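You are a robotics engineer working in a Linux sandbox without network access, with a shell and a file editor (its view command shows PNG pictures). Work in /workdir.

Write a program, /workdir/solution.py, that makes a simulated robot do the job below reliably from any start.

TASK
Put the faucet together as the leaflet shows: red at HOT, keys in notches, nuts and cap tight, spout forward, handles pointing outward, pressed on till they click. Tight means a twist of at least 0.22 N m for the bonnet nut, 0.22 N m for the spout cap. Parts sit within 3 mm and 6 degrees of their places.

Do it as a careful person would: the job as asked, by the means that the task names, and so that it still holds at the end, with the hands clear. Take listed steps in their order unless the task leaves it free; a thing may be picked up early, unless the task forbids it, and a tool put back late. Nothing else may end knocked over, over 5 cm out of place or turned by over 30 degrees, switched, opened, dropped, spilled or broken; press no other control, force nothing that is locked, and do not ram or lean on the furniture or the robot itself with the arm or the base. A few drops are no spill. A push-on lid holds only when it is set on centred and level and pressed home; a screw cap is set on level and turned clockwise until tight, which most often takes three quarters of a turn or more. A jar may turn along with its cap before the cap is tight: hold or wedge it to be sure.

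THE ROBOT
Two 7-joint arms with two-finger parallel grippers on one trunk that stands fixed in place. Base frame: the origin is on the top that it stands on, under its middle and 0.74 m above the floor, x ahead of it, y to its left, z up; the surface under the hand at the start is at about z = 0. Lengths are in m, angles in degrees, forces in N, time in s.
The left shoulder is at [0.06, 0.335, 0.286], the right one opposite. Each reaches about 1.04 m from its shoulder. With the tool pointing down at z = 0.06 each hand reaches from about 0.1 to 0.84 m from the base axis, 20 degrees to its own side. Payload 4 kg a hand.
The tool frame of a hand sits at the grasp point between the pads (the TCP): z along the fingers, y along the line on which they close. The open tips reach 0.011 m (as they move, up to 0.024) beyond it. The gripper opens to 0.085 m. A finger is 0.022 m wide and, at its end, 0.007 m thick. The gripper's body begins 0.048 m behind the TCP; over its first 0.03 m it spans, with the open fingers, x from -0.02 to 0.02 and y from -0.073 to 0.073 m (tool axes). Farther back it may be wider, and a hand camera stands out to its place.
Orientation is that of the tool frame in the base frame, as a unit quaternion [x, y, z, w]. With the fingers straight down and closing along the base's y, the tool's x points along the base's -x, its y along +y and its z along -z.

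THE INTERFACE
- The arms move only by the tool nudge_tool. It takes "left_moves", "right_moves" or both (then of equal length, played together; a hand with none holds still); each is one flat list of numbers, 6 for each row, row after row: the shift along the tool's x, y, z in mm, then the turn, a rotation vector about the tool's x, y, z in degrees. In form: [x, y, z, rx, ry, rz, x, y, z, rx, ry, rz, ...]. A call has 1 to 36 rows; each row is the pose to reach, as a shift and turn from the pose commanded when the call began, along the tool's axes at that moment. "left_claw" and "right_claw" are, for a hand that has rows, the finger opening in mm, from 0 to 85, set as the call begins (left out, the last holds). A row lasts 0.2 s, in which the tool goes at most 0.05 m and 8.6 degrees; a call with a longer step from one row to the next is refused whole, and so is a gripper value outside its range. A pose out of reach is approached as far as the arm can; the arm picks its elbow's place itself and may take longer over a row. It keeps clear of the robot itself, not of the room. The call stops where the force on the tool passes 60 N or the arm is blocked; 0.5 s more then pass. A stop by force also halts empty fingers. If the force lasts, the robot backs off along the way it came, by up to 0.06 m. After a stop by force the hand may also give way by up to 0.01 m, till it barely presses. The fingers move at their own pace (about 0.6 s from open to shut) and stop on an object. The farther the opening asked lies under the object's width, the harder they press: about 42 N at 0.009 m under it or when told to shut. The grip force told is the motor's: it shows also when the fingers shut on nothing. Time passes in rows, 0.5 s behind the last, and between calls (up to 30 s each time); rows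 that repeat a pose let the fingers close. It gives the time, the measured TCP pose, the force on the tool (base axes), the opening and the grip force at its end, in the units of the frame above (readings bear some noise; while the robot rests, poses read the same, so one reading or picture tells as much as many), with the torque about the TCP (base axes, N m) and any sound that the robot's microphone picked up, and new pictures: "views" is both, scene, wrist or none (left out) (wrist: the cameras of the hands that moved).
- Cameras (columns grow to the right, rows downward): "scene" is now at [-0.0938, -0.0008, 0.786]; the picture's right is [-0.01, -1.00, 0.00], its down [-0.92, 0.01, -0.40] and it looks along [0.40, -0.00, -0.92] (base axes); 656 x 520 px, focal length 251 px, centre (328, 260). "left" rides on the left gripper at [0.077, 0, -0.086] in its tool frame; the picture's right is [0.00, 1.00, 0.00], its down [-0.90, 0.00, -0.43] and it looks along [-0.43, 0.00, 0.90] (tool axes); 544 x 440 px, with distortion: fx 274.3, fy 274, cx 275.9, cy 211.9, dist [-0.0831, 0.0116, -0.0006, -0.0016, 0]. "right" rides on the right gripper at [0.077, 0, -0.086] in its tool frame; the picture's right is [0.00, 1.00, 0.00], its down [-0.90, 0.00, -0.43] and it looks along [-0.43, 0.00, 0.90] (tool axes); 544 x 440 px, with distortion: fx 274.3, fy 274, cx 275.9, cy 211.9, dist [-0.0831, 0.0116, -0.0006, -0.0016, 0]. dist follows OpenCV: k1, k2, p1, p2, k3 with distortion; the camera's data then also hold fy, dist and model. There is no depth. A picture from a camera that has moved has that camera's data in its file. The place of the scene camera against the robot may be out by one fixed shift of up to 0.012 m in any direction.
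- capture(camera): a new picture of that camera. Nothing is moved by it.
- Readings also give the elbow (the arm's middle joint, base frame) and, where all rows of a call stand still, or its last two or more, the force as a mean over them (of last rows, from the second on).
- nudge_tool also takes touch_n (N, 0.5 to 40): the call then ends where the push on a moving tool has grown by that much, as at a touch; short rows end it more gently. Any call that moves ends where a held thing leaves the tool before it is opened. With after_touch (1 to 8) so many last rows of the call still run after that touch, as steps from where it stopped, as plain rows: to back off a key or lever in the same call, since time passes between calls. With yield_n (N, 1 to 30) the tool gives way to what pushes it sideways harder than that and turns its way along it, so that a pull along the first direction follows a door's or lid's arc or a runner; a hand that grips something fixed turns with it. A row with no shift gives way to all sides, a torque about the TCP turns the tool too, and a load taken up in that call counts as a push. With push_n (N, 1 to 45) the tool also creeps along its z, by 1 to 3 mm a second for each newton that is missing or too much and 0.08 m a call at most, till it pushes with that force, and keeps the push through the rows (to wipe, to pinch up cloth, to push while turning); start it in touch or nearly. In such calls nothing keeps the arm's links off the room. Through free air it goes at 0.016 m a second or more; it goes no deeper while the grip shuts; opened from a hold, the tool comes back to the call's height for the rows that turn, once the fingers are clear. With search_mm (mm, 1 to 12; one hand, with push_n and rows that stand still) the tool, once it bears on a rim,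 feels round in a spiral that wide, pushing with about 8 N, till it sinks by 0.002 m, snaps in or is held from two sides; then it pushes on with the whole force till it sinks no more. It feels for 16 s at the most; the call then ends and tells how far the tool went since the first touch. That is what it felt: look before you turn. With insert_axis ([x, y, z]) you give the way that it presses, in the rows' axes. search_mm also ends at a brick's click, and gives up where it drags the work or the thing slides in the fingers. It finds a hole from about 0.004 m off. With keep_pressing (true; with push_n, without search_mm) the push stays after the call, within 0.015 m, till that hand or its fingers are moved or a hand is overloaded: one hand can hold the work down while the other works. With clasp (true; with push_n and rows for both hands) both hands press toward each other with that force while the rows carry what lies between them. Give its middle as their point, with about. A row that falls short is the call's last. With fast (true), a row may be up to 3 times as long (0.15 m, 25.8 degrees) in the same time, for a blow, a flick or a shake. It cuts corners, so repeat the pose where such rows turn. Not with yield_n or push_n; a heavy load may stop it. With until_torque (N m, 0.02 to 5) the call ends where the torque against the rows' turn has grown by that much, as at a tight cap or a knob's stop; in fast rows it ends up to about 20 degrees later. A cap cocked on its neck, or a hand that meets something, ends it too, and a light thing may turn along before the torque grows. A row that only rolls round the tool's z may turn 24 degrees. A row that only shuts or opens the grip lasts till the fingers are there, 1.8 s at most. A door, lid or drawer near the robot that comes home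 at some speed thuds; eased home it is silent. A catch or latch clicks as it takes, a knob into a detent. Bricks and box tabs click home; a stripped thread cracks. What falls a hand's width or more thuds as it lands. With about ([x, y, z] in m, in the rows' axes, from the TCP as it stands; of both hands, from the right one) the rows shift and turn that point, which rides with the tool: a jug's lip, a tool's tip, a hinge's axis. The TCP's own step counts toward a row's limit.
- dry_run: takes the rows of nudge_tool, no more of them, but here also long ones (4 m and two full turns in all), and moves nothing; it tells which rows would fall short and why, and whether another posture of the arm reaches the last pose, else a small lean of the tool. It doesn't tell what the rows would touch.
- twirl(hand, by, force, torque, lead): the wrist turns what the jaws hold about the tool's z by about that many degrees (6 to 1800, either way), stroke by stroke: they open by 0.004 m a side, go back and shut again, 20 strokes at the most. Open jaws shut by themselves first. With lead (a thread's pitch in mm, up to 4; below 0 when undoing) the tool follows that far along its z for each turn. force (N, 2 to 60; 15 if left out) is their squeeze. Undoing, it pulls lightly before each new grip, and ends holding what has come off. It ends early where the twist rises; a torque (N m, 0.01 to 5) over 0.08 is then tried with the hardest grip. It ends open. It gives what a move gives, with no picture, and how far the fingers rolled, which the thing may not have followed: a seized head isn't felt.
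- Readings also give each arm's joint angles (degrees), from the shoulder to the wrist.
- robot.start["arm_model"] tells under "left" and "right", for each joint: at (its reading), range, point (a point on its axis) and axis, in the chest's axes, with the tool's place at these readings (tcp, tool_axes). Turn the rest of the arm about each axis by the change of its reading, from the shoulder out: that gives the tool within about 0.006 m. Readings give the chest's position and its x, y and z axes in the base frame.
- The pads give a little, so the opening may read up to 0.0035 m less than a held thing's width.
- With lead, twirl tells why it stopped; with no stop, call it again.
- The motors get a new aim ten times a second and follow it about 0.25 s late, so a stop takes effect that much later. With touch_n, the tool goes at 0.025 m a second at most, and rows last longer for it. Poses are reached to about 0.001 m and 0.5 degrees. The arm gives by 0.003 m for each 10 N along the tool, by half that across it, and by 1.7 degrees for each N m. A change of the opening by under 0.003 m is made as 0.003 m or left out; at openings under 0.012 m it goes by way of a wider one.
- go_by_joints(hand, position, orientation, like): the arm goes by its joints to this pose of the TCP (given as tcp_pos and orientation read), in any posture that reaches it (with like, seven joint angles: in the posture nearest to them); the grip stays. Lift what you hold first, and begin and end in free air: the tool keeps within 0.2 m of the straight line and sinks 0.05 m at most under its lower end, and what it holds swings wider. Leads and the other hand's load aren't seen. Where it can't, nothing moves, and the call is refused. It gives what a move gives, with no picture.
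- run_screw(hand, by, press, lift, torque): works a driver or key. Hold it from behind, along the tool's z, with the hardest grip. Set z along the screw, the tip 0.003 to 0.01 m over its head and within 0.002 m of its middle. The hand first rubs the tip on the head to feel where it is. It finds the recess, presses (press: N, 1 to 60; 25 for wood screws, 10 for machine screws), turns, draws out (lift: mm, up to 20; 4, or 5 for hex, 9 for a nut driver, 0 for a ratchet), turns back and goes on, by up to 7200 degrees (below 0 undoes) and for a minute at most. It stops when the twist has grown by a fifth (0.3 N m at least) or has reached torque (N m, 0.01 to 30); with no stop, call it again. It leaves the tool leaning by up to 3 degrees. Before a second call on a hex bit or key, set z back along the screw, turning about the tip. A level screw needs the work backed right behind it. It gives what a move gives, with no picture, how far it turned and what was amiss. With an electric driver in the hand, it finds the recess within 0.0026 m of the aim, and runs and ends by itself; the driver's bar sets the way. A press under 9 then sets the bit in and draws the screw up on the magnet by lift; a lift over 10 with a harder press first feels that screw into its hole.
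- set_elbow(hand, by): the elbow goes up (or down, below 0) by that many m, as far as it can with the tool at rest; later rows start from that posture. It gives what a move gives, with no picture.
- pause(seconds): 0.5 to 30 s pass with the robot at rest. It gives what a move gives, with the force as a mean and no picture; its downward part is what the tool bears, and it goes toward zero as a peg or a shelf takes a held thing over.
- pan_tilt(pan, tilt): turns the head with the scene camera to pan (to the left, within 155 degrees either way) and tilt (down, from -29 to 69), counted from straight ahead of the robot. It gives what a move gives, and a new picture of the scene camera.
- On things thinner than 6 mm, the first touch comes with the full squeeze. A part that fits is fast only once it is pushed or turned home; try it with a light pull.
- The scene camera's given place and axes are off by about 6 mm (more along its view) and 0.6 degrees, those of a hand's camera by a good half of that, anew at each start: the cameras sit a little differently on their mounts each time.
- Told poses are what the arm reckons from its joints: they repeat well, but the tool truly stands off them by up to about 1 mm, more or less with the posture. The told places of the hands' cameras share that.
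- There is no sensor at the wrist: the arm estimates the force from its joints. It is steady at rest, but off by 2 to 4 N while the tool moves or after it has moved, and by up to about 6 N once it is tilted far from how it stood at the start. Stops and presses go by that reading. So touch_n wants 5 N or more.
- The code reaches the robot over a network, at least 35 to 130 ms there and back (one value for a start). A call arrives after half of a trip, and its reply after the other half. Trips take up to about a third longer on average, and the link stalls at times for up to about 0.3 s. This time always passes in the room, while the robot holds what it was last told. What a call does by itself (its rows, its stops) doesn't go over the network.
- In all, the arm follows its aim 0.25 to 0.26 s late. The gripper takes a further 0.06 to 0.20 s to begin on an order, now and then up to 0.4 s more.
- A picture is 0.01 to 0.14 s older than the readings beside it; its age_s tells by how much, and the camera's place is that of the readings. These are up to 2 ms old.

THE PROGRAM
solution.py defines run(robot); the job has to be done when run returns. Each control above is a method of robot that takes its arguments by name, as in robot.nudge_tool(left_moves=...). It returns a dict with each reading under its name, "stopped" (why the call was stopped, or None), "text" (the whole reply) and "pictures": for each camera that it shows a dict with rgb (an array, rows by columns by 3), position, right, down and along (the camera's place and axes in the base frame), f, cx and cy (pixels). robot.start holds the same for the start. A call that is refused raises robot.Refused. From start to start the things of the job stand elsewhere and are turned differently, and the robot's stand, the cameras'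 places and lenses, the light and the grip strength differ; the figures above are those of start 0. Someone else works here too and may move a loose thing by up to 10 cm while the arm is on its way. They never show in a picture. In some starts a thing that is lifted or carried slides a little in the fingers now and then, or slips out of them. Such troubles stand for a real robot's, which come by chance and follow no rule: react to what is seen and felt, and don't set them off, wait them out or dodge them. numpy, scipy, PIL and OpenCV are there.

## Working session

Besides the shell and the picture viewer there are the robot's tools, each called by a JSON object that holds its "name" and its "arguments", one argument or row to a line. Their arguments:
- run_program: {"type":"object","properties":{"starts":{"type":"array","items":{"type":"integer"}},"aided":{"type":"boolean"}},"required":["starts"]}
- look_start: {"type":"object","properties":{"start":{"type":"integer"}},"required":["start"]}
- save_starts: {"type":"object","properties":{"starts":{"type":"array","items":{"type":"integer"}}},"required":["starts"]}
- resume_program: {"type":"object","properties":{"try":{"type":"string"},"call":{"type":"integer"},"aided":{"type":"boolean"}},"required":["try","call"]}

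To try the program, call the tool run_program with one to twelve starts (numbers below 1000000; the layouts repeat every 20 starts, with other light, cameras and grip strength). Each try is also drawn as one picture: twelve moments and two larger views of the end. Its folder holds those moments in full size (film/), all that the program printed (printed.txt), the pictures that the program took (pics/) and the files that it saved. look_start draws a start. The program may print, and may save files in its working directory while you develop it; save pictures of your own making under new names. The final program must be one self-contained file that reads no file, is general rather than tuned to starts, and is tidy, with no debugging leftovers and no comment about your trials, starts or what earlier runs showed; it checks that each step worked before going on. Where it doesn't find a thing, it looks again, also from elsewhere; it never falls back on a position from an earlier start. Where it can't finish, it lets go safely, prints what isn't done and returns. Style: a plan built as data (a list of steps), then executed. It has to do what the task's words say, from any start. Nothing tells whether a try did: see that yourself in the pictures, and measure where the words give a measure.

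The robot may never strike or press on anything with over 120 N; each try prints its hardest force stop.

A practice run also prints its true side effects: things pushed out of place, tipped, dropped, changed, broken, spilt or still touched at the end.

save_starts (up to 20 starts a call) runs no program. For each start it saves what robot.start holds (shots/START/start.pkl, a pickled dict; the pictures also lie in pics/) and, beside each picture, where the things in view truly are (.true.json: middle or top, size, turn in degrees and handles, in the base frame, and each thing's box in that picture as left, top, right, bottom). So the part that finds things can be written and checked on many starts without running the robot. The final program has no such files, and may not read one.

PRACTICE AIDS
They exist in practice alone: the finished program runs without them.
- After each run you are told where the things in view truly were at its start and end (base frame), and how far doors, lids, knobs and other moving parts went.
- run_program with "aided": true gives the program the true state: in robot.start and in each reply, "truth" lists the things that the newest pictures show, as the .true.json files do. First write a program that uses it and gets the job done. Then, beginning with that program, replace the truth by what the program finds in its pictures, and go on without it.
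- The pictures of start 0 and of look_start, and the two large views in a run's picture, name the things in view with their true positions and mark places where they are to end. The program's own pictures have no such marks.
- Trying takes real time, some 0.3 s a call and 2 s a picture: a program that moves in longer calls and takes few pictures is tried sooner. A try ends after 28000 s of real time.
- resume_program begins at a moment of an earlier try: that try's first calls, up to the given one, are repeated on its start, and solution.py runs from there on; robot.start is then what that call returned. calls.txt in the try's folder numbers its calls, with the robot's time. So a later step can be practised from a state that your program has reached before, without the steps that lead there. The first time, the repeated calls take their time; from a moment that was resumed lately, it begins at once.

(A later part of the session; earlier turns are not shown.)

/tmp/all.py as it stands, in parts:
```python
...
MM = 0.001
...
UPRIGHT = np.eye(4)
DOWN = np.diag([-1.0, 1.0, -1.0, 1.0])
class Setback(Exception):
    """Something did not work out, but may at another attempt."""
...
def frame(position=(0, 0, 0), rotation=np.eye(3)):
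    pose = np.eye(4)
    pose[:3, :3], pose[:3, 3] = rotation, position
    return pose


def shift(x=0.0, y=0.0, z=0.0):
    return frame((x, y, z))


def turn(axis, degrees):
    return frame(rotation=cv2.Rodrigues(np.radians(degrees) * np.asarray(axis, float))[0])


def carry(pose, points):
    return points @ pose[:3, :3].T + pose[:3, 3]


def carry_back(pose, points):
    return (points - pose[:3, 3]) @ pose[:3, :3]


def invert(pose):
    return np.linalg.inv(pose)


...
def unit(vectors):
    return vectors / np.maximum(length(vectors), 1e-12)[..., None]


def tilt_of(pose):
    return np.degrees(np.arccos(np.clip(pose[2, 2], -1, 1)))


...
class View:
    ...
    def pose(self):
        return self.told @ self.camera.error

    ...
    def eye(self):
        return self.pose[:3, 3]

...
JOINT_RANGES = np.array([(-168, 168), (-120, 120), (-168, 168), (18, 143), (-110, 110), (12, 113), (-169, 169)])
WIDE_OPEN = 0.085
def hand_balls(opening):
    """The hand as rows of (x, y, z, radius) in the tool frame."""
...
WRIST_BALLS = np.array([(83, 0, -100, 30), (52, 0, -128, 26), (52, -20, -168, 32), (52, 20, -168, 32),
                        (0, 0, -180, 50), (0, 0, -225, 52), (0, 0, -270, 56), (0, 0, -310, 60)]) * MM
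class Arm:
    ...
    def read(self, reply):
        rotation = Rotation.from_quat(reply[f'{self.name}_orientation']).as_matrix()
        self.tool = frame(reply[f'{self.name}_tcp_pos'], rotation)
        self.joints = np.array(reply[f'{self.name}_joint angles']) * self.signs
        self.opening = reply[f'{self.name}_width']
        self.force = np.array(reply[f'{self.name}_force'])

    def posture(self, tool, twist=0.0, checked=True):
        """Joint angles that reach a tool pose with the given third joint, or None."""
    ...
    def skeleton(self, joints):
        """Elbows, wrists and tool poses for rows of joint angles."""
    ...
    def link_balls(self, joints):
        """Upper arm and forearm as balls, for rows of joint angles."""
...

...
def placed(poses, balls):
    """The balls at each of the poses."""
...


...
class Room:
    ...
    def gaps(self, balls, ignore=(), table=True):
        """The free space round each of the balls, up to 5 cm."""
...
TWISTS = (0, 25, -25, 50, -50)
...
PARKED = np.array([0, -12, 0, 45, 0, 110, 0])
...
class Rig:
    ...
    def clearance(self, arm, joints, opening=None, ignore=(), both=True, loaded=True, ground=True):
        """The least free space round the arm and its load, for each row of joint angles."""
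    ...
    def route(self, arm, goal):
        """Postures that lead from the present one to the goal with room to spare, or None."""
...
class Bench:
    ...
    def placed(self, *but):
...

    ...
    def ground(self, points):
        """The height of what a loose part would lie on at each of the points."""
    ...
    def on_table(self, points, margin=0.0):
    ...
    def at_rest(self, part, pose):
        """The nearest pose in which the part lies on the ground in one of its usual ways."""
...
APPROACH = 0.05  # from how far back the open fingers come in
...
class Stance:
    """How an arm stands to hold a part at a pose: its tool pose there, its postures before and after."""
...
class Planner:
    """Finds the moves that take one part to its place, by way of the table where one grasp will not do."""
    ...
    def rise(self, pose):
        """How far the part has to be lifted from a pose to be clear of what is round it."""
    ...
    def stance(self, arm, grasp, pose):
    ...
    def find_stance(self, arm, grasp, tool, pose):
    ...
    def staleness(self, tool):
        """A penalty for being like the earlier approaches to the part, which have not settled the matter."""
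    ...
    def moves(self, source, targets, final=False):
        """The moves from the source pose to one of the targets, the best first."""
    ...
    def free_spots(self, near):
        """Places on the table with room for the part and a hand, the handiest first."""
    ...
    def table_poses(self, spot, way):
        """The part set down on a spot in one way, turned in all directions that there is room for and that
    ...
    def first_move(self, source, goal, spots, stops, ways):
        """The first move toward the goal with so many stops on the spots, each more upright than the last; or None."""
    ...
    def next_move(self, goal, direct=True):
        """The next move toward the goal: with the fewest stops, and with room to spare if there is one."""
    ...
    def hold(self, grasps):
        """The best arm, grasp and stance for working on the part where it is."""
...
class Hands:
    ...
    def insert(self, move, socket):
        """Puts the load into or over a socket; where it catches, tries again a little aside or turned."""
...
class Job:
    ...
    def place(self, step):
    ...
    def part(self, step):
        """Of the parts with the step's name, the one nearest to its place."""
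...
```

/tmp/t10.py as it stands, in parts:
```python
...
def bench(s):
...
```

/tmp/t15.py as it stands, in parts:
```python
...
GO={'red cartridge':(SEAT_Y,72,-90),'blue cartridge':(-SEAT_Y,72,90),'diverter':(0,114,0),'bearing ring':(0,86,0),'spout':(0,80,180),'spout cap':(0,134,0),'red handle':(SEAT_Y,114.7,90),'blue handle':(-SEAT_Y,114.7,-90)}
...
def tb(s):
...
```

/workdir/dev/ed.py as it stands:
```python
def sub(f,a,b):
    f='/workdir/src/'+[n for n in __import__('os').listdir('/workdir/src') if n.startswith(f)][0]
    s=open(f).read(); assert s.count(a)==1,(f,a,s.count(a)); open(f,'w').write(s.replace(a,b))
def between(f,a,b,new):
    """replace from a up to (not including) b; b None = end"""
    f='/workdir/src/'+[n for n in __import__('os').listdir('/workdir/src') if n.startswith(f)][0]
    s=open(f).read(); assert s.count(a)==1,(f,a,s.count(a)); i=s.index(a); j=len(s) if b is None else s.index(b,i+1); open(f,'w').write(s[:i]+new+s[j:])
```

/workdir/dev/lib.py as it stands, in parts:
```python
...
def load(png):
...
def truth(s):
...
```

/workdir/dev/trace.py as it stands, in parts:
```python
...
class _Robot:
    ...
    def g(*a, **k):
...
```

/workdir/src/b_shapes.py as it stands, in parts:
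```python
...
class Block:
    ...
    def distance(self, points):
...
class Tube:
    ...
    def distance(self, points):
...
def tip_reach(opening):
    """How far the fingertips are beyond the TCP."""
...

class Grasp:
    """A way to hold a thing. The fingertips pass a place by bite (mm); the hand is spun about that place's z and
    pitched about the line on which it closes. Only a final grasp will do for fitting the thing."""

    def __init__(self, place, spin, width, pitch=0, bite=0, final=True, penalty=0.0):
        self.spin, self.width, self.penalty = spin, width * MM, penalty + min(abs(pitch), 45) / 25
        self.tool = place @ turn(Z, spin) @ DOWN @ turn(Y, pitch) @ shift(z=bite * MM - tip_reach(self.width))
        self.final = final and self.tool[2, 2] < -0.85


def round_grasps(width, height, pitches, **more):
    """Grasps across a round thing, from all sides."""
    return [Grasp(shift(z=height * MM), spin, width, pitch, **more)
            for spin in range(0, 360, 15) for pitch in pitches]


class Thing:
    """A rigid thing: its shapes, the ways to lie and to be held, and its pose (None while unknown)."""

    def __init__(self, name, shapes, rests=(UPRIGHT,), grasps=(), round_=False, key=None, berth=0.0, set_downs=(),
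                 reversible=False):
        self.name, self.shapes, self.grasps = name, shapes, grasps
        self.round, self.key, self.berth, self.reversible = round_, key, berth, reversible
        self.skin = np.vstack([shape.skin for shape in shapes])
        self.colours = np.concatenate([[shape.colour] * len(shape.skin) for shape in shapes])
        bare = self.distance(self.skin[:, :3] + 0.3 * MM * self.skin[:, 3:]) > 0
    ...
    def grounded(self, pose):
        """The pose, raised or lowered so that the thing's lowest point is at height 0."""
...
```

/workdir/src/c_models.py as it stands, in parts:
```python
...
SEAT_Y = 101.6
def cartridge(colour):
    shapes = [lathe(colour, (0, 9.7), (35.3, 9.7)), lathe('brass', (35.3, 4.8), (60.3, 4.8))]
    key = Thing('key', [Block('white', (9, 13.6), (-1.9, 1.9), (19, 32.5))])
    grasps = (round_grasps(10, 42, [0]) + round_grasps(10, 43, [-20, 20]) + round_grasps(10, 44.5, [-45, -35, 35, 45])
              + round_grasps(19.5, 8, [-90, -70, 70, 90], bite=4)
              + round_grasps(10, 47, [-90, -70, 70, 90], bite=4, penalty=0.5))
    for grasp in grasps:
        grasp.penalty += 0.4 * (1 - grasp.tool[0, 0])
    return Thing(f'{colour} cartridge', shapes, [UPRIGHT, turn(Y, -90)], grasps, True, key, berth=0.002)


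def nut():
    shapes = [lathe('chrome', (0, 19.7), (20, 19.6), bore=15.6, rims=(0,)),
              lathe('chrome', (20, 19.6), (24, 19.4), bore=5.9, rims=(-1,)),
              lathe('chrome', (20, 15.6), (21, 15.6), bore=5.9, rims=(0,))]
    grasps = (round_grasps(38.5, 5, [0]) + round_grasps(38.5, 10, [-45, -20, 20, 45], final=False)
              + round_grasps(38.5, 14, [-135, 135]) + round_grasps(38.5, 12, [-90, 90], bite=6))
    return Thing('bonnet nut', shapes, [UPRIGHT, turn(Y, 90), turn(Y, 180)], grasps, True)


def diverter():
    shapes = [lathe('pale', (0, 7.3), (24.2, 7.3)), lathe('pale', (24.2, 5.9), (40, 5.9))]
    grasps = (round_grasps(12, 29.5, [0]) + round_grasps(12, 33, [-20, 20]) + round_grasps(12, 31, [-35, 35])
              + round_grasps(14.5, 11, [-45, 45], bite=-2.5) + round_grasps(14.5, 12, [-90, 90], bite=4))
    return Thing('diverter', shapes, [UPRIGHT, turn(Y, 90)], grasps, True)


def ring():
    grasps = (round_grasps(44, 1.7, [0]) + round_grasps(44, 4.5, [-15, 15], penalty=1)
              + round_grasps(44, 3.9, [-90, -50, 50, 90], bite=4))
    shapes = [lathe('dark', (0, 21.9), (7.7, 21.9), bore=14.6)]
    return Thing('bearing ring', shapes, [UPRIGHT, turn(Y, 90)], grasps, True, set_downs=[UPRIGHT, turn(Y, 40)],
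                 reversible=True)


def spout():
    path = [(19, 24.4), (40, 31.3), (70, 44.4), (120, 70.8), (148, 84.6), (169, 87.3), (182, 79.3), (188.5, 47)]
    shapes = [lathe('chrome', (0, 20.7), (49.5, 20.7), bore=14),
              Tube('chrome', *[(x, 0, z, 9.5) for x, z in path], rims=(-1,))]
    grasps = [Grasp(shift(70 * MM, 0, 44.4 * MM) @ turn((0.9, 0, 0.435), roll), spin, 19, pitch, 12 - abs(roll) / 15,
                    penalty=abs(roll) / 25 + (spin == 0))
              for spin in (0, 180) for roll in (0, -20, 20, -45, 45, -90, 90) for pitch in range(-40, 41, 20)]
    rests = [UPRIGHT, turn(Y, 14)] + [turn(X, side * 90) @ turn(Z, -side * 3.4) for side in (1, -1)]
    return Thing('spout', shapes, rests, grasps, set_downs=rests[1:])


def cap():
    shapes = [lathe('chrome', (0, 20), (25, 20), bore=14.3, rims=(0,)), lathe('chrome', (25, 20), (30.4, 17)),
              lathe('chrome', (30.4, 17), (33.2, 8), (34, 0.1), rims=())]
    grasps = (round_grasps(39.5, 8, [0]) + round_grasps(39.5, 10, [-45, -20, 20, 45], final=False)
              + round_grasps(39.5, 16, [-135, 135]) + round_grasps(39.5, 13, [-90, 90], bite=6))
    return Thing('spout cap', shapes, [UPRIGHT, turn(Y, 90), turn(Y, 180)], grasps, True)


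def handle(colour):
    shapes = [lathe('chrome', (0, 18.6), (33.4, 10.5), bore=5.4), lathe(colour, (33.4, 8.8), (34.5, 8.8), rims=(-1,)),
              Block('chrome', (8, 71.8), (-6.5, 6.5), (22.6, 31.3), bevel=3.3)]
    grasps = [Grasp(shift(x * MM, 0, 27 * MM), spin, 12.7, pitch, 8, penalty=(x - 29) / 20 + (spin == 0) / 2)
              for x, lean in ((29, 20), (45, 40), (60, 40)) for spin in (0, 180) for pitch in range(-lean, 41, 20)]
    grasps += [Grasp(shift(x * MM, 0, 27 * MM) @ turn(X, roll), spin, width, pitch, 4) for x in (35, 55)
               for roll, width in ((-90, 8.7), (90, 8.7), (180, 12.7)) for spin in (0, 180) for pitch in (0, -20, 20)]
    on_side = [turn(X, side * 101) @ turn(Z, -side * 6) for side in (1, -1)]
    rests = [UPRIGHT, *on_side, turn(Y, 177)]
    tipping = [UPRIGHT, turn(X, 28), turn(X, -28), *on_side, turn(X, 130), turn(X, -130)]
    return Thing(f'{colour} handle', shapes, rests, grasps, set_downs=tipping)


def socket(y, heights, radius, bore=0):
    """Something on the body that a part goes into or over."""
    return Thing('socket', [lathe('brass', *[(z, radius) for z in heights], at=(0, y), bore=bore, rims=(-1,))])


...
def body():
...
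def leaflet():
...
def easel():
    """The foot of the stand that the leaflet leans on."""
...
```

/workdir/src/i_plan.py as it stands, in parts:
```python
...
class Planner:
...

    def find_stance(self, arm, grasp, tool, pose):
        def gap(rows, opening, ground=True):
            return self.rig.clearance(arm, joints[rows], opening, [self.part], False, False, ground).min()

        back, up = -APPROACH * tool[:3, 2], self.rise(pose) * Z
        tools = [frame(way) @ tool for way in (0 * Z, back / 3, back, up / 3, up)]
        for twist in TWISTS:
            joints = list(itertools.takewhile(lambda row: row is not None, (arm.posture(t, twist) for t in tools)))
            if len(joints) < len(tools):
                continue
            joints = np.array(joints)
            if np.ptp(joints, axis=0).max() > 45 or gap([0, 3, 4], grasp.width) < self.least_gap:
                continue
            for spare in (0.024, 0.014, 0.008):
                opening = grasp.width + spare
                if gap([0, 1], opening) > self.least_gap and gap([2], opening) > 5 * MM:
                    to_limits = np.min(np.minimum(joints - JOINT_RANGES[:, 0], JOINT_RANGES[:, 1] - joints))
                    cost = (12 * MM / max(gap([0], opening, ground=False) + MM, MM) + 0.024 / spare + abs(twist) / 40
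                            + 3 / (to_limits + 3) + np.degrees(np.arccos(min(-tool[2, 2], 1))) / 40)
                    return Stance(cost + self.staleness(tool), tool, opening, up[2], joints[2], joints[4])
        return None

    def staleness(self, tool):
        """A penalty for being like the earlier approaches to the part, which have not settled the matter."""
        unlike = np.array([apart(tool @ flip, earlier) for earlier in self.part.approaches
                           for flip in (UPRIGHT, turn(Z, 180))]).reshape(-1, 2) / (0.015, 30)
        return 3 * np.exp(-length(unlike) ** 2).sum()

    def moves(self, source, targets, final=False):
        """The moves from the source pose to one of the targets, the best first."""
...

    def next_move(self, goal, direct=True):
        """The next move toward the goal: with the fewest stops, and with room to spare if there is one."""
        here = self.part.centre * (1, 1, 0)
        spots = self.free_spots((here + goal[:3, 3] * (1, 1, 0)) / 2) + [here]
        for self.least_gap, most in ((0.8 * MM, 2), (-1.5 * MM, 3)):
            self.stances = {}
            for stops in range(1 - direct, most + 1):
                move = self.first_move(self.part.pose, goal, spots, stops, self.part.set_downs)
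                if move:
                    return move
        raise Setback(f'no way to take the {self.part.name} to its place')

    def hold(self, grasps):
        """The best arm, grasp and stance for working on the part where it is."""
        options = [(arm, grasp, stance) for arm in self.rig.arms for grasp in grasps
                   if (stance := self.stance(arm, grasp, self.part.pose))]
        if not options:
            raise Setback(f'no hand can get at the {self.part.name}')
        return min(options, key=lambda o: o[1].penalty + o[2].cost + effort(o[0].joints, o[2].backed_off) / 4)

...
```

```bash
cd /workdir && cat /tmp/t13.py | head -20; cat > /tmp/t46.py <<'EOF'
import sys; sys.path.insert(0,'/tmp')
from t15 import *
def setarm(a,j,o=None):
    a.joints=np.array(j,float); a.tool=a.aim=a.skeleton(a.joints[None])[2][0]
    if o is not None: a.opening=o
def go(b,a,goal):
    r=b.rig.route(a,goal)
    if r is None: raise Setback('route')
    a.trail=(a.trail+r[:-1])[-6:]; setarm(a,goal); return len(r)
def landing(b,t,goal,rnd):
    for _ in range(1000):
        c=t.centre+(goal[:3,3]-t.centre)*rnd.uniform(0,1.1)+rnd.normal(0,.05,3)
        rests=list(t.rests)+([turn(Y,-102),turn(Y,-102)@turn(Z,45),turn(Y,-102)@turn(Z,-45)] if 'handle' in t.name else [])
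        if t.name=='spout': rests=rests[1:]
        rest=rests[rnd.integers(len(rests))]@(turn(Z,rnd.uniform(0,360)) if t.round else np.eye(4))
        best=None; yaw=rnd.uniform(0,360)
        # the lowest attitude within 30 degrees of that rest
        for k in range(60):
            lean=turn(unit(np.r_[rnd.normal(size=2),0]),rnd.uniform(0,30)*(k>0))
            p=frame(c*(1,1,0))@lean@turn(Z,yaw)@frame(rotation=rest[:3,:3])@frame(-t.middle); pts=carry(p,t.skin[::5,:3]); g=b.ground(pts)
            p=shift(z=(g-pts[:,2]).max())@p
            if k==0 and np.ptp(g)==0: best=p; break
            if best is None or carry(p,t.middle)[2]<carry(best,t.middle)[2]: best=p
        pts=carry(best,t.skin[::5,:3]); near=pts[pts[:,2]-b.ground(pts)<2*MM]; cc=carry(best,t.middle if 'handle' not in t.name else np.array([.008,0,.016]))
        hull=cv2.convexHull((near[:,:2]*1000).astype(np.float32))
        if cv2.pointPolygonTest(hull,tuple((cc[:2]*1000).tolist()),True)<-(6 if t.name!='spout' else 40): continue
        if b.room.gaps(np.c_[pts,np.zeros(len(pts))],[t],False).min()>-1*MM and b.on_table(pts).all(): return best
if __name__=='__main__':
  seed=int(sys.argv[1]); rnd=np.random.default_rng(seed); T0=time.time(); fails=[]; n=0
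  while time.time()-T0<float(sys.argv[2]):
    s=int(rnd.integers(20)); b=tb(s); P=b.parts; b.easel.pose=b.leaflet.pose@invert(b.leaflet.rests[0])
    for t,y in [(P[3],0),(P[4],0),(P[6],SEAT_Y),(P[7],-SEAT_Y),(P[9],0),(P[8],0),(P[0],0),(P[5],0),(P[1],0),(P[2],0)]:
        y,z,yaw=GO.get(t.name,(y,92,0)); goal=b.body.pose@shift(0,y*MM,z*MM)@turn(Z,yaw); o=''
        if t.pose is not None and (len(sys.argv)<4 or t.name.endswith(tuple(sys.argv[3:]))):
          t.pose=start=landing(b,t,goal,rnd); t0=time.time(); n+=1
          try:
            for k in range(5):
                m=Planner(b,t).next_move(goal)
                for a in b.rig.arms: setarm(a,PARKED+(-20*(a.name=='left' and s in(0,3)),0,0,0,0,0,0),.085); a.trail=[]; a.load=None
                a=m.arm; a.opening=m.pick.opening; go(b,a,m.pick.backed_off)
                a.load,a.grip=t,invert(m.grasp.tool); t.pose=None; setarm(a,m.pick.lifted,m.grasp.width); go(b,a,m.place.lifted); a.load=None
                o+=f'{m.arm.name[0].upper()}{m.cost:.0f}'+(' ' if m.final else f'>{tilt_of(m.target):.0f} '); t.pose=b.at_rest(t,m.target); t.stops.append(m.target)
                if m.final: break
            else: raise Setback('loop')
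          except Setback as e:
            print('FAIL',s,t.name,(carry_back(b.body.pose,carry(start,t.middle))*1000).round(),'tilt',round(tilt_of(start)),o,e,round(time.time()-t0),flush=True); fails.append((s,t.name,start)); pickle.dump(fails,open(f'/tmp/fails{seed}.pkl','wb'))
          for a in b.rig.arms: a.load=None
        t.pose=goal if t.name!='bearing ring' else shift(z=-.014)@goal
  print(n,'cases',len(fails),'fails')
EOF
(timeout 560 python3 /tmp/t46.py 1 400 > /tmp/o1.txt 2>&1 & timeout 560 python3 /tmp/t46.py 2 400 > /tmp/o2.txt 2>&1; wait); cat /tmp/o1.txt /tmp/o2.txt
```

```text
import sys; sys.path.insert(0,'/tmp')
from t10 import *
def quick(s):
    V,W,cams=dataset(s); b=Bench(Fake(s),parts()); b.body.pose=named(W,'faucet body').pose
    S=[v for v in V if v.tag=='scene'][-1:]; calibrate(b.body,S,slack((.5,.5,.5)))
    for t,p in zip(b.parts+[b.board,b.leaflet],pickle.load(open(f'/tmp/poses{s}.pkl','rb'))): t.pose=p
    b.table=Thing('table',[Block('table',(-500,300),(-900,700),(-1,0))]); b.table.pose=b.body.pose; b.views=V
    return b,V,W,S
if __name__=='__main__':
  for s in [r for r in RUNS if r!=34]:
    b,V,W,S=quick(s); print(s,end=' ')
    for t in b.parts[3:5]:
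        vs=[v for v in V if v.tag==t.name][-2:]; tr=named(W,t.name); sc,t.pose=b.measure(t,t.pose,vs)
        if tilt_of(t.pose)>1: continue
        for vv in (vs,vs[:1],vs[1:]):
            k=find_key(t,t.pose,vv); print('none' if k is None else f'{wrapped(yaw_of(k)-yaw_of(tr.pose)):.1f}',end=' ')
        print(end='| ')
    print()
  ims=[]
  b,V,W,S=quick(0); t=b.parts[2]; vs=[v for v in V if v.tag==t.name]; t.pose=named(W,t.name).pose
FAIL 9 spout [-62. 343.  24.] tilt 90  no way to take the spout to its place 33
FAIL 9 blue handle [-158.  404.   50.] tilt 102  no way to take the blue handle to its place 12
FAIL 14 blue cartridge [-58. 484.  19.] tilt 93  no way to take the blue cartridge to its place 3
FAIL 14 bearing ring [-273.  222.   22.] tilt 90  no way to take the bearing ring to its place 1
FAIL 14 spout [-99. 437.  24.] tilt 90  no way to take the spout to its place 0
FAIL 3 spout [-48.  27.  68.] tilt 75  no way to take the spout to its place 32
FAIL 3 blue handle [ -36. -174.   13.] tilt 101  no way to take the blue handle to its place 1
FAIL 9 diverter [78.  0.  7.] tilt 90  no way to take the diverter to its place 1
FAIL 9 red handle [-64. 274.  25.] tilt 177  no way to take the red handle to its place 34
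FAIL 9 blue handle [-113.   13.   13.] tilt 101  no way to take the blue handle to its place 1
FAIL 11 blue handle [-234.  409.   41.] tilt 102  no way to take the blue handle to its place 13
FAIL 8 diverter [ 28. 522.   9.] tilt 100  no way to take the diverter to its place 1
FAIL 8 blue handle [-13. 296.  50.] tilt 102  no way to take the blue handle to its place 1
80 cases 13 fails
FAIL 16 red handle [ -5. 234.  25.] tilt 177  no way to take the red handle to its place 26
FAIL 16 blue handle [-59. 270.  25.] tilt 177  no way to take the blue handle to its place 18
FAIL 11 spout [-48. 252.  24.] tilt 90  no way to take the spout to its place 33
FAIL 11 blue handle [-114.   78.   16.] tilt 177  no way to take the blue handle to its place 20
FAIL 10 spout [-41. 168.  15.] tilt 90  no way to take the spout to its place 1
FAIL 10 red handle [ 20.  56. 108.] tilt 130  no way to take the red handle to its place 1
FAIL 15 spout [-17. 354.  24.] tilt 90  no way to take the spout to its place 32
FAIL 15 blue handle [-103.  332.   50.] tilt 102  no way to take the blue handle to its place 10
FAIL 1 red handle [-127.  232.   47.] tilt 128  no way to take the red handle to its place 34
FAIL 1 blue handle [-94. 226.  25.] tilt 176  no way to take the blue handle to its place 18
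60 cases 10 fails
```

```bash
cd /workdir && cat > /tmp/t47.py <<'EOF'
import sys; sys.path.insert(0,'/tmp')
from t46 import *
def setup(s,name,pose):
    b=tb(s); P=b.parts; b.easel.pose=b.leaflet.pose@invert(b.leaflet.rests[0])
    for t,y in [(P[3],0),(P[4],0),(P[6],SEAT_Y),(P[7],-SEAT_Y),(P[9],0),(P[8],0),(P[0],0),(P[5],0),(P[1],0),(P[2],0)]:
        y,z,yaw=GO.get(t.name,(y,92,0)); goal=b.body.pose@shift(0,y*MM,z*MM)@turn(Z,yaw)
        if t.name==name: t.pose=pose; return b,t,goal
        t.pose=goal if t.name!='bearing ring' else shift(z=-.014)@goal
if __name__=='__main__':
  F=pickle.load(open('/tmp/fails1.pkl','rb'))+pickle.load(open('/tmp/fails2.pkl','rb'))
  for s,name,pose in F:
    b,t,goal=setup(s,name,pose); P=Planner(b,t); P.least_gap=-1.5*MM
    picks=[(a.name[0],round(tilt_of(st.tool@DOWN))) for a in b.rig.arms for g in t.grasps if (st:=P.stance(a,g,pose))]
    spots=P.free_spots((t.centre+goal[:3,3])/2*(1,1,0))
    print(s,name,round(tilt_of(pose)),'picks',len(picks),'spots',len(spots),end=' ')
    if picks:
      for way in t.set_downs:
        ms=[m for spot in spots[:3] for m in P.moves(pose,P.table_poses(spot,way))]
        print(f'{tilt_of(way):.0f}:{len(ms)}/{sum(len(P.table_poses(spot,way)) for spot in spots[:3])}',end=' ')
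    print(flush=True)
EOF
python3 /tmp/t47.py
```

```text
9 spout 90 picks 12 spots 7 14:0/26 90:0/25 90:202/27 
9 blue handle 102 picks 4 spots 7 0:0/36 28:0/36 28:0/36 101:0/36 101:0/36 130:0/36 130:0/36 
14 blue cartridge 93 picks 0 spots 7 
14 bearing ring 90 picks 0 spots 7 
14 spout 90 picks 0 spots 7 
3 spout 75 picks 6 spots 7 14:0/23 90:0/23 90:107/24 
3 blue handle 101 picks 0 spots 7 
9 diverter 90 picks 0 spots 7 
9 red handle 177 picks 12 spots 7 0:0/36 28:0/36 28:0/36 101:0/36 101:0/36 130:0/36 130:0/36 
9 blue handle 101 picks 0 spots 7 
11 blue handle 102 picks 4 spots 7 0:0/36 28:0/36 28:0/36 101:0/36 101:0/36 130:0/36 130:0/36 
8 diverter 100 picks 0 spots 7 
8 blue handle 102 picks 0 spots 7 
16 red handle 177 picks 10 spots 7 0:0/36 28:0/36 28:0/36 101:0/36 101:0/36 130:0/36 130:0/36 
16 blue handle 177 picks 6 spots 7 0:0/36 28:0/36 28:0/36 101:0/36 101:0/36 130:0/36 130:0/36 
11 spout 90 picks 14 spots 7 14:0/23 90:0/23 90:217/24 
11 blue handle 177 picks 8 spots 7 0:0/36 28:0/36 28:0/36 101:0/36 101:0/36 130:0/36 130:0/36 
10 spout 90 picks 0 spots 7 
10 red handle 130 picks 0 spots 7 
15 spout 90 picks 12 spots 7 14:0/26 90:0/25 90:148/25 
15 blue handle 102 picks 4 spots 7 0:0/36 28:0/36 28:0/36 101:0/36 101:0/36 130:0/36 130:0/36 
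1 red handle 128 picks 8 spots 7 0:0/36 28:0/36 28:0/36 101:0/36 101:0/36 130:0/36 130:0/36 
1 blue handle 176 picks 8 spots 7 0:0/36 28:0/36 28:0/36 101:0/36 101:0/36 130:0/36 130:0/36 
```

```bash
cd /workdir && sed -n '/SPOUT OVER/,/SPOUT CAP/p' runs/015_start1/trace.txt | cut -c1-170; sed -n '/BLUE HANDLE/,$p' runs/015_start1/trace.txt | cut -c1-170; python3 /tmp/t15.py 0 1; for s in 0 1 3 7 14 18; do python3 - <<EOF
exec(open('/workdir/dev/lib.py').read())
print($s,[(t['name'],t['centre'],t['tilt'],t['foot_top_z']) for t in truth($s) if t['tilt']])
EOF
done
```

```text
 642.3 #205 SPOUT OVER THE POST [wall 1386 cpu 143 rss 563]
 650.4 #208 SETBACK no free way for the left arm
 655.2 #210   inspect spout v53 v54 0.48 at [404.3 314.4  19.2] tilt 89  err[ 1.4 -1.2 -1.4] tilt 89/90 yaw 86.0
 655.2 #210   move left to [ 143.8 -172.6   20.4] tilt 90 cost 9.4 lean 12>14 open 43
 681.9 #213   confirm v55 0.61 err[ 1.1 -1.4 -1.2] tilt 89/90 yaw 86.0
 687.1 #216   closed 19.2/19.0
 694.9 #221   grip v56 0.25 z 49.8 moved [ 0.7  0.3  0.7 -0.   0.4  0.1] err[-1.1 -1.  -0.4] tilt 90/91 yaw -142.6
 711.7 #230   inspect spout v57 v58 0.54 at [ 146.  -174.    20.2] tilt 90  err[-0.2 -0.9 -1.5] tilt 90/90 yaw 86.3
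 711.7 #230   move left to [ 143.8 -172.6   20.4] tilt 90 cost 7.5 lean 9>6 open 43
 742.7 #233   confirm v59 0.64 err[ 0.4 -0.7 -1.7] tilt 90/90 yaw 86.1
 747.9 #236   closed 18.7/19.0
 750.6 #239   grip v60 0.35 z 51.3 moved [ 1.2  1.5 -1.1  0.1 -0.5 -0.3] err[ 1.5  0.9 -1.1] tilt 90/91 yaw -172.1
 766.6 #248   inspect spout v61 v62 0.54 at [ 142.5 -173.6   20.2] tilt 90  err[-0.  -0.  -1.5] tilt 90/90 yaw 86.6
 766.6 #248   move left to [ 143.8 -172.6   20.4] tilt 90 cost 7.5 lean 9>6 open 43
 795.7 #251   confirm v63 0.61 err[ 0.4 -0.1 -1.5] tilt 90/90 yaw 86.4
 800.7 #254   closed 18.7/19.0
 803.6 #257   grip v64 0.30 z 51.2 moved [ 0.7  0.  -0.4  0.1 -0.2  0.3] err[ 0.1  0.2 -0.6] tilt 90/90 yaw -176.6
 819.2 #266   inspect spout v65 v66 0.54 at [ 144.3 -175.4   20.7] tilt 90  err[-1.1 -0.  -1.5] tilt 90/90 yaw 86.2
 819.2 #266   move left to [ 143.8 -172.6   20.4] tilt 90 cost 7.5 lean 9>6 open 43
 851.1 #269   confirm v67 0.60 err[-0.3  0.1 -1.7] tilt 90/90 yaw 85.7
 856.2 #272   closed 19.2/19.0
 859.2 #275   grip v68 0.36 z 51.4 moved [ 0.9  1.7 -0.8  0.  -0.4 -0.5] err[ 2.   0.4 -0.5] tilt 91/91 yaw -135.5
 874.7 #284   inspect spout v69 v70 0.54 at [ 142.5 -174.7   20.3] tilt 90  err[-0.4 -0.1 -1.5] tilt 90/90 yaw 86.9
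 874.7 #284   move left to [ 143.8 -172.6   20.4] tilt 90 cost 7.5 lean 9>6 open 43
 902.1 #287   confirm v71 0.61 err[ 0.1  0.2 -1.7] tilt 90/90 yaw 86.7
 907.7 #290   closed 18.7/19.0
 910.7 #293   grip v72 0.34 z 51.2 moved [ 0.9  2.1 -0.9 -0.  -0.4 -0.8] err[ 1.5  0.1 -0.6] tilt 91/90 yaw -128.4
 926.2 #302   inspect spout v73 v74 0.53 at [ 143.4 -174.3   20.3] tilt 90  err[-0.5  0.1 -1.5] tilt 90/90 yaw 86.7
 926.2 #302   move left to [ 143.8 -172.6   20.4] tilt 90 cost 7.5 lean 9>6 open 43
 955.9 #305   confirm v75 0.59 err[ 0.2  0.  -1.7] tilt 90/90 yaw 86.5
 960.8 #308   closed 18.7/19.0
 963.6 #311   grip v76 0.33 z 50.4 moved [ 0.   1.6  0.1 -0.  -0.1 -0.6] err[ 0.6 -0.2 -0.8] tilt 90/90 yaw -126.8
 979.3 #320   inspect spout v77 v78 0.55 at [ 144.  -173.9   20.1] tilt 90  err[-1.  -0.1 -1.7] tilt 90/90 yaw 87.0
 979.3 #320   move left to [ 143.8 -172.6   20.4] tilt 90 cost 7.5 lean 9>6 open 43
1009.1 #323   confirm v79 0.60 err[-0.1  0.  -1.8] tilt 90/90 yaw 86.8
1014.2 #326   closed 19.2/19.0
1017.2 #329   grip v80 0.34 z 50.9 moved [ 1.   1.6 -1.   0.  -0.4 -0.4] err[ 1.6  0.7 -0.3] tilt 90/90 yaw -164.2
1024.1 #333 SETBACK the spout does not stay in its place
1041.8 #342   found; missing [] 1 views
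1052.0 #346   inspect spout v84 v85 0.51 at [ 142.4 -174.4   20.1] tilt 90  err[-1.9  0.1 -4.3] tilt 90/90 yaw 85.8
1052.0 #346   move left to [ 143.8 -172.6   20.4] tilt 90 cost 7.6 lean 10>6 open 43
1077.9 #349   confirm v86 0.51 err[-1.1 -0.2 -4.4] tilt 90/90 yaw 85.6
1083.8 #352   closed 18.7/19.0
1086.8 #355   grip v87 0.30 z 50.8 moved [ 0.2  0.5 -0.3  0.  -0.   0. ] err[ 0.4 -0.3 -3.5] tilt 90/90 yaw -90.2
1102.2 #364   inspect spout v88 v89 0.54 at [ 145.  -173.6   20.1] tilt 90  err[ 1.2 -2.   3.1] tilt 90/90 yaw 88.0
1102.2 #364   move right to [145.4 -71.1   5. ] tilt 14 cost 9.8 lean 45>45 open 33
1145.3 #371   confirm v90 0.64 err[ 2.9 -2.7  2.8] tilt 90/90 yaw 87.4
1149.6 #373     nudge_tool stopped in row 12 (right hand): the force on the tool changed by as mu  
1150.7 #374   closed 18.7/19.0
1166.7 #378   grip v91 0.50 z 54.4 moved [ 1.7 -0.8 -2.6  0.8  5.  -0.6] err[-0.4  0.7 -1.3] tilt 18/18 yaw -0.3
1171.4 #380     nudge_tool stopped in row 8 (right hand): the force on the tool changed by as muc  
1187.2 #387   inspect spout v92 v93 0.63 at [145.6 -73.3   4.9] tilt 14  err[ 0.6 -0.5 -1.6] tilt 14/14 yaw -0.6
1187.2 #387   move left final cost 3.3 lean 14>0 open 43
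1197.4 #390   confirm v94 0.78 err[ 0.4 -0.6 -1.6] tilt 14/14 yaw -0.6
1202.5 #393   closed 18.7/19.0
1214.5 #397   grip v95 0.40 z 175.5 moved [-0.6  0.4 -0.4  0.1 -0.2  0.1] err[-0.9 -0.3 -0.6] tilt 0/1 yaw -0.4
1214.5 #397   socket [-0.  -0.9 -0. ] 0.63 err[ 0.3 -1.5 -0.8] tilt 0/0 yaw -0.2
1219.3 #400   grip v96 0.38 z 132.7 moved [-1.1 -0.2 -1.  -0.  -0.7 -0.1] err[-0.7  0.4 -0.6] tilt 0/1 yaw -0.1
1222.7 #401     nudge_tool stopped in row 8 (left hand): the force on the tool changed by as much  
1222.7 #402   grip v97 0.37 z 114.0 moved [-0.3 -0.1 -0.5  0.  -0.3  0. ] err[-0.8 -0.  -0.9] tilt 1/1 yaw -0.0
1226.2 #404   grip v98 0.39 z 174.6 moved [ 0.3  0.   0.2 -0.1  0.1  0. ] err[-1.1 -0.1 -0.4] tilt 1/1 yaw -0.1
1226.2 #404   socket [ 0.3 -0.7  0. ] 0.62 err[ 0.6 -1.3 -0.8] tilt 0/0 yaw -0.2
1231.0 #406     nudge_tool stopped in row 10 (left hand): the force on the tool changed by as muc  
1231.0 #407   grip v99 0.39 z 142.5 moved [-0.2  0.  -1.4  0.  -1.  -0. ] err[-1.1  0.3 -0.6] tilt 1/1 yaw -0.1
1233.5 #409   grip v100 0.39 z 174.3 moved [-0.2  0.2  0.3  0.   0.1 -0.1] err[-0.9 -0.5 -0.9] tilt 1/1 yaw -0.2
1233.5 #409   socket [ 0.  -0.5  0. ] 0.62 err[ 0.4 -1.1 -0.8] tilt 0/0 yaw -0.2
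1238.3 #412   grip v101 0.39 z 132.7 moved [-0.1 -0.4 -0.   0.  -0.   0.1] err[-0.6 -0.1 -0.9] tilt 0/0 yaw -0.1
1243.9 #413     nudge_tool stopped in row 16 (left hand): the force on the tool changed by as muc  
1243.9 #414   grip v102 0.35 z 81.2 moved [-0.9 -0.  -0.8 -0.1 -0.7 -0.1] err[-0.  -0.5 -0.9] tilt 1/1 yaw -0.2
1253.7 #421   inspect spout v103 v104 0.60 at [ 400.2 -211.    78.4] tilt 0  err[ 1.5 -0.9 -1.3] tilt 0/2 yaw -0.1
1253.7 #421 SPOUT CAP TIGHT [wall 2519 cpu 365 rss 563]
1482.4 #491 BLUE HANDLE CLICKED ON AT COLD, OUTWARD [wall 3009 cpu 386 rss 563]
1490.3 #496   inspect blue handle v122 v123 0.76 at [221.8 224.6   8.1] tilt 0  err[ 0.4 -0.5 -0.7] tilt 0/0 yaw 0.0
1490.3 #496   move right final cost 10.5 lean 20>20 open 27
1500.1 #499   confirm v124 0.80 err[-0.3 -0.5 -0.6] tilt 0/0 yaw 0.4
1505.3 #502   closed 13.2/12.7
1514.4 #507   grip v125 0.61 z 153.9 moved [-1.2 -0.2 -0.6  0.  -0.6  0. ] err[1.1 0.7 0. ] tilt 0/0 yaw -0.0
1514.4 #507   socket [0.2 0.2 0. ] 0.77 err[ 0.9  0.  -0.5] tilt 0/0 yaw 0.3
1519.1 #510   grip v126 0.60 z 114.5 moved [ 0.3 -0.2  0.1  0.   0.   0. ] err[1.1 0.8 0.5] tilt 1/0 yaw 0.2
1531.8 #517   inspect blue handle v127 v128 0.73 at [ 401.4 -312.2  114.6] tilt 0  err[ 1.5  0.2 -0.1] tilt 0/0 yaw 0.3
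1538.0 #520   confirm v129 0.80 err[ 1.5  0.  -0.1] tilt 0/0 yaw 0.3
1544.5 #523     nudge_tool None snap 
1546.1 #524 HANDS CLEAR [wall 3129 cpu 395 rss 563]
1550.6 #526 END wall 3136 cpu 395 {'go_by_joints': [157.0, 868.0, 609.0], 'pan_tilt': [2.0, 6.0, 2.0], 'capture': [128.0, 168.0, 0.0], 'nudge_tool': [233.0, 988.0, 665.0]
0 blu R3 | div R6 | spo R4 | spo R3 | blu R7>28 L5 | 5
1 blu R4 | div R4 | spo FAIL| spo R3 | blu R10 | 28
0 [('spout', [0.261, 0.301, 0.032], 14, [-0.044, 0.107]), ('cold handle', [0.1, 0.167, 0.013], 101, [-0.012, 0.037])]
1 [('spout', [0.315, 0.365, 0.016], 90, [-0.009, 0.042])]
3 [('blue cartridge', [0.426, 0.021, 0.019], 71, [-0.002, 0.04]), ('spout', [0.34, 0.396, 0.036], 11, [-0.035, 0.107])]
7 [('spout', [0.331, 0.446, 0.037], 17, [-0.043, 0.117])]
14 [('bearing ring', [0.131, 0.125, 0.011], 20, [-0.001, 0.023]), ('cold handle', [0.105, 0.2, 0.013], 24, [-0.022, 0.048])]
18 [('spout', [0.366, 0.342, 0.036], 11, [-0.035, 0.107])]
```

```bash
cd /workdir && cat > /tmp/e3.py <<'EOF'
exec(open('/workdir/dev/ed.py').read())
between('b',"class Grasp:","class Thing:",'''class Grasp:
    """A way to hold a thing. The fingertips pass a place by bite and lie off it by aside (mm). The hand is spun about
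    that place's z, pitched about the line on which it closes and rolled about the fingers. Only a final grasp will do
    for fitting the thing."""

    def __init__(self, place, spin, width, pitch=0, bite=0, final=True, penalty=0.0, roll=0, aside=0):
        self.spin, self.width, self.penalty = spin, width * MM, penalty + min(abs(pitch), 45) / 25
        self.tool = (place @ turn(Z, spin) @ DOWN @ turn(Y, pitch) @ turn(Z, roll)
                     @ shift(aside * MM, 0, bite * MM - tip_reach(self.width)))
        self.final = final and self.tool[2, 2] < -0.85


def round_grasps(width, height, pitches, **more):
    """Grasps across a round thing, from all sides."""
    return [Grasp(shift(z=height * MM), spin, width, pitch, **more)
            for spin in range(0, 360, 15) for pitch in pitches]


def end_grasps(height, bite):
    """Grasps of a round thing by its two ends, for when it lies against something."""
    return [grasp for roll in (-90, 90) for aside in (0, -7, 7)
            for grasp in round_grasps(height, height / 2, [90], bite=bite, penalty=2, roll=roll, aside=aside)]


''')
sub('c',"""              + round_grasps(10, 47, [-90, -70, 70, 90], bite=4, penalty=0.5))""",
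"""              + round_grasps(10, 47, [-90, -70, 70, 90], bite=4, penalty=0.5) + end_grasps(60.3, 3))""")
sub('c',"""round_grasps(38.5, 12, [-90, 90], bite=6))""","""round_grasps(38.5, 12, [-90, 90], bite=6) + end_grasps(24, 0))""")
sub('c',"""round_grasps(14.5, 12, [-90, 90], bite=4))""","""round_grasps(14.5, 12, [-90, 90], bite=4)
              + end_grasps(40, 2))""")
sub('c',"""round_grasps(44, 3.9, [-90, -50, 50, 90], bite=4))""","""round_grasps(44, 3.9, [-90, -50, 50, 90], bite=4) + end_grasps(7.7, -8))""")
sub('c',"""round_grasps(39.5, 13, [-90, 90], bite=6))""","""round_grasps(39.5, 13, [-90, 90], bite=6) + end_grasps(34, 6))""")
between('c',"    grasps = [Grasp(shift(70 * MM, 0, 44.4 * MM)","def cap():",'''    rolls = [(0, 12)] + [(side * roll, bite) for roll, bite in ((20, 11), (45, 9), (50, 4), (62, 6), (90, 7))
                         for side in (1, -1)]
    grasps = [Grasp(shift(x * MM, 0, z * MM) @ turn((0.9, 0, 0.435), roll), spin, 19, pitch, bite, final=x == 70,
                    penalty=abs(roll) / 25 + (spin == 0) + abs(x - 70) / 8)
              for x, z in ((70, 44.4), (52, 36.2), (92, 55.6)) for spin in (0, 180) for roll, bite in rolls
              for pitch in range(-40, 41, 20) if x > 60 or abs(pitch) < 30]
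    on_nozzle, on_side = turn(Y, 14), [turn(X, side * 90) @ turn(Z, -side * 3.4) for side in (1, -1)]
    tipping = [on_nozzle, turn(X, 10) @ on_nozzle, turn(X, -10) @ on_nozzle, *on_side]
    return Thing('spout', shapes, [UPRIGHT, on_nozzle, *on_side], grasps, set_downs=tipping)


''')
between('c',"    grasps += [Grasp(shift(x * MM, 0, 27 * MM) @ turn(X, roll)","def socket(",'''    grasps += [Grasp(shift(x * MM, 0, 27 * MM) @ turn(Y, angle), spin, 12.7, bite=4, penalty=1.8)
               for x, first in ((35, 160), (55, 55)) for angle in range(first, 201, 18) for spin in (0, 180)]
    grasps += [Grasp(shift(x * MM, 0, 27 * MM) @ turn(Z, angle) @ turn(Y, 90), spin, 8.7, bite=4, aside=aside,
                     penalty=abs(aside) / 4)
               for x in (35, 58) for angle in range(-110, 111, 20) if x > 50 or abs(angle) > 60
               for spin in (90, 270) for aside in (0, -6, 6)[:3 if x > 50 else 1]]
    on_side, lever_up = [turn(X, side * 101) @ turn(Z, -side * 6) for side in (1, -1)], turn(Y, -102)
    tipping = [UPRIGHT, turn(Y, -25), turn(X, 28), turn(X, -28), *on_side, lever_up]
    return Thing(f'{colour} handle', shapes, [UPRIGHT, *on_side, turn(Y, 177), lever_up], grasps, set_downs=tipping)


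''')
between('i',"    def find_stance(","    def staleness(",'''    def find_stance(self, arm, grasp, tool, pose):
        def gap(rows, opening):
            balls = placed(tools[rows], np.vstack([hand_balls(opening), WRIST_BALLS]))
            return self.bench.room.gaps(balls, [self.part]).min()

        back, up = -APPROACH * tool[:3, 2], self.rise(pose) * Z
        tools = np.array([frame(way) @ tool for way in (0 * Z, back / 3, back, up / 3, up)])
        if gap([0, 3, 4], grasp.width) < self.least_gap:
            return None
        for spare in (0.024, 0.014, 0.008):
            opening = grasp.width + spare
            if opening <= WIDE_OPEN and gap([0, 1], opening) > self.least_gap and gap([2], opening) > 5 * MM:
                break
        else:
            return None
        for twist in TWISTS:
            joints = list(itertools.takewhile(lambda row: row is not None, (arm.posture(t, twist) for t in tools)))
            joints = np.array(joints)
            if len(joints) < len(tools) or np.ptp(joints, axis=0).max() > 45:
                continue
            if self.bench.room.gaps(arm.link_balls(joints)).min() > 8 * MM:
                to_limits = np.min(np.minimum(joints - JOINT_RANGES[:, 0], JOINT_RANGES[:, 1] - joints))
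                beside = self.rig.clearance(arm, joints[:1], opening, [self.part], False, False, False).min()
                cost = (12 * MM / max(beside + MM, MM) + max(1 - gap([0], opening) / (3 * MM), 0) + 0.024 / spare
                        + abs(twist) / 40 + 3 / (to_limits + 3) + tilt_of(tool @ DOWN) / 40 + self.staleness(tool))
                return Stance(cost, tool, opening, up[2], joints[2], joints[4])
        return None

''')
between('i',"    def next_move(","    def hold(",'''    def next_move(self, goal, direct=True):
        """The next move toward the goal: with the fewest stops, and with room to spare if there is one.
        Where no whole way can be foreseen, a move that leaves the part as upright as can be on a free spot."""
        source, here = self.part.pose, self.part.centre * (1, 1, 0)
        spots = self.free_spots((here + goal[:3, 3] * (1, 1, 0)) / 2) + [here]
        for self.least_gap in (0.8 * MM, -1.5 * MM):
            self.stances = {}
            for stops in range(1 - direct, 3):
                move = self.first_move(source, goal, spots, stops, self.part.set_downs)
                if move:
                    return move
        as_it_lies = self.part.grounded(frame(rotation=source[:3, :3]))
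        for way, spot in itertools.product([*self.part.set_downs, as_it_lies], spots):
            for move in self.moves(source, self.table_poses(spot, way)):
                return move
        raise Setback(f'no way to take the {self.part.name} to its place')

''')
EOF
python3 /tmp/e3.py; cat > /tmp/t48.py <<'EOF'
import sys; sys.path.insert(0,'/tmp')
from t47 import *
F=sum([pickle.load(open(f'/tmp/fails{k}.pkl','rb')) for k in sys.argv[1:]],[])
for i,(s,name,pose) in enumerate(F):
    b,t,goal=setup(s,name,pose); o=''; t0=time.time()
    try:
        for k in range(5):
            m=Planner(b,t).next_move(goal)
            o+=f'{m.arm.name[0].upper()}{m.cost:.0f}({tilt_of(m.pick.tool@DOWN):.0f},{tilt_of(m.place.tool@DOWN):.0f})'+(' ' if m.final else f'>{tilt_of(m.target):.0f} '); t.pose=b.at_rest(t,m.target); t.stops.append(m.target)
            if m.final: break
    except Setback: o+='FAIL'
    print(i,s,name,round(tilt_of(pose)),o,round(time.time()-t0),flush=True)
EOF
(timeout 560 python3 /tmp/t48.py 1 > /tmp/o1.txt 2>&1 & timeout 560 python3 /tmp/t48.py 2 > /tmp/o2.txt 2>&1; wait); cat /tmp/o1.txt /tmp/o2.txt; python3 /tmp/t15.py 0 1
```

```text
0 9 spout 90 R13(28,61)>14 L3(14,0)  2
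1 9 blue handle 102 R5(16,65)>25 R4(0,0)  2
2 14 blue cartridge 93 FAIL 1
3 14 bearing ring 90 FAIL 1
4 14 spout 90 L12(29,29)>90 R10(28,61)>14 L4(14,0)  3
5 3 spout 75 R11(36,45)>14 L3(14,0)  3
6 3 blue handle 101 FAIL 1
7 9 diverter 90 R11(12,0)>90 R10(45,45)>0 L4(0,0)  8
8 9 red handle 177 R5(5,5)>177 R8(23,58)>102 L8(32,69)>25 L3(0,0)  6
9 9 blue handle 101 FAIL 1
10 11 blue handle 102 L6(32,69)>25 R3(0,0)  2
11 8 diverter 100 L7(10,0)>90 L8(45,45)>0 L4(0,0)  6
12 8 blue handle 102 L5(16,65)>25 R3(0,0)  3
0 16 red handle 177 L5(5,5)>177 L8(23,58)>102 L5(16,65)>25 L3(0,0)  7
1 16 blue handle 177 L5(5,5)>177 L8(23,58)>102 L6(32,69)>25 L3(0,0)  7
2 11 spout 90 R13(28,61)>14 L3(14,0)  2
3 11 blue handle 177 R6(13,13)>177 R6(13,13)>177 L5(5,5)>177 L5(5,5)>177 L9(23,58)>102  11
4 10 spout 90 R16(39,50)>14 L3(14,0)  2
5 10 red handle 130 L8(10,25)>102 L6(16,65)>25 L3(0,0)  5
6 15 spout 90 L11(9,9)>90 L11(28,61)>14 L3(14,0)  6
7 15 blue handle 102 L9(47,55)>0 R5(0,0)  2
8 1 red handle 128 L6(38,65)>25 L3(0,0)  3
9 1 blue handle 176 L5(6,6)>176 L9(23,58)>102 L6(16,65)>25 R4(0,0)  7
0 blu R3 | div R6 | spo R4 | spo R3 | blu R6>28 L5 | 5
1 blu R4 | div R4 | spo L9>90 L10>14 L3 | spo R3 | blu R10 | 10
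```

```bash
cd /workdir && python3 - <<'EOF'
exec(open('/workdir/dev/ed.py').read())
sub('i',"+ abs(twist) / 40 + 3 / (to_limits + 3) + tilt_of(tool @ DOWN) / 40 + self.staleness(tool))","+ abs(twist) / 40 + 3 / (to_limits + 3) + lean / 50 + (lean / 50) ** 4 + self.staleness(tool))")
sub('i',"""        back, up = -APPROACH * tool[:3, 2], self.rise(pose) * Z
""","""        back, up, lean = -APPROACH * tool[:3, 2], self.rise(pose) * Z, tilt_of(tool @ DOWN)
""")
EOF
cat > /tmp/t49.py <<'EOF'
import sys; sys.path.insert(0,'/tmp')
from t47 import *
for k,i in ((1,8),(2,0),(2,3),(1,2),(1,3),(1,6),(1,9)):
    s,name,pose=pickle.load(open(f'/tmp/fails{k}.pkl','rb'))[i]; b,t,goal=setup(s,name,pose); P=Planner(b,t); P.least_gap=-1.5*MM
    print(s,name,t.centre,'picks',[(a.name[0],round(tilt_of(st.tool@DOWN)),round(g.width*1000),round(tilt_of(turn(Y,-102)@g.tool@DOWN))) for a in b.rig.arms for g in t.grasps if (st:=P.stance(a,g,pose))])
    pts=carry(pose,t.skin[:,:3]); print('   near',[(o.name,round(d*1000)) for o in b.placed(t) if (d:=o.distance(carry_back(o.pose,pts)).min())<.05])
EOF
python3 /tmp/t49.py
```

```text
9 red handle [0.34 0.06 0.03] picks [('l', 5, 13, 76), ('l', 5, 13, 76), ('l', 13, 13, 94), ('l', 13, 13, 94), ('l', 2, 13, 79), ('l', 2, 13, 79), ('r', 5, 13, 76), ('r', 5, 13, 76), ('r', 13, 13, 94), ('r', 13, 13, 94), ('r', 2, 13, 79), ('r', 2, 13, 79)]
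   near [('board', -1)]
16 red handle [0.51 0.23 0.03] picks [('l', 5, 13, 76), ('l', 5, 13, 76), ('l', 13, 13, 94), ('l', 13, 13, 94), ('l', 2, 13, 79), ('l', 2, 13, 79), ('r', 5, 13, 76), ('r', 5, 13, 76), ('r', 2, 13, 79), ('r', 2, 13, 79)]
   near [('board', -1)]
11 blue handle [ 0.29 -0.08  0.02] picks [('l', 13, 13, 94), ('l', 13, 13, 94), ('l', 16, 13, 97), ('l', 16, 13, 97), ('r', 13, 13, 94), ('r', 13, 13, 94), ('r', 16, 13, 97), ('r', 16, 13, 97)]
   near [('faucet body', 15)]
14 blue cartridge [0.29 0.27 0.02] picks []
   near [('board', -1), ('spout', 32)]
14 bearing ring [0.08 0.01 0.02] picks []
   near [('robot', 7), ('board', 47)]
3 blue handle [ 0.36 -0.33  0.01] picks []
   near [('faucet body', 5)]
9 blue handle [ 0.29 -0.2   0.01] picks []
   near [('faucet body', 22)]
```

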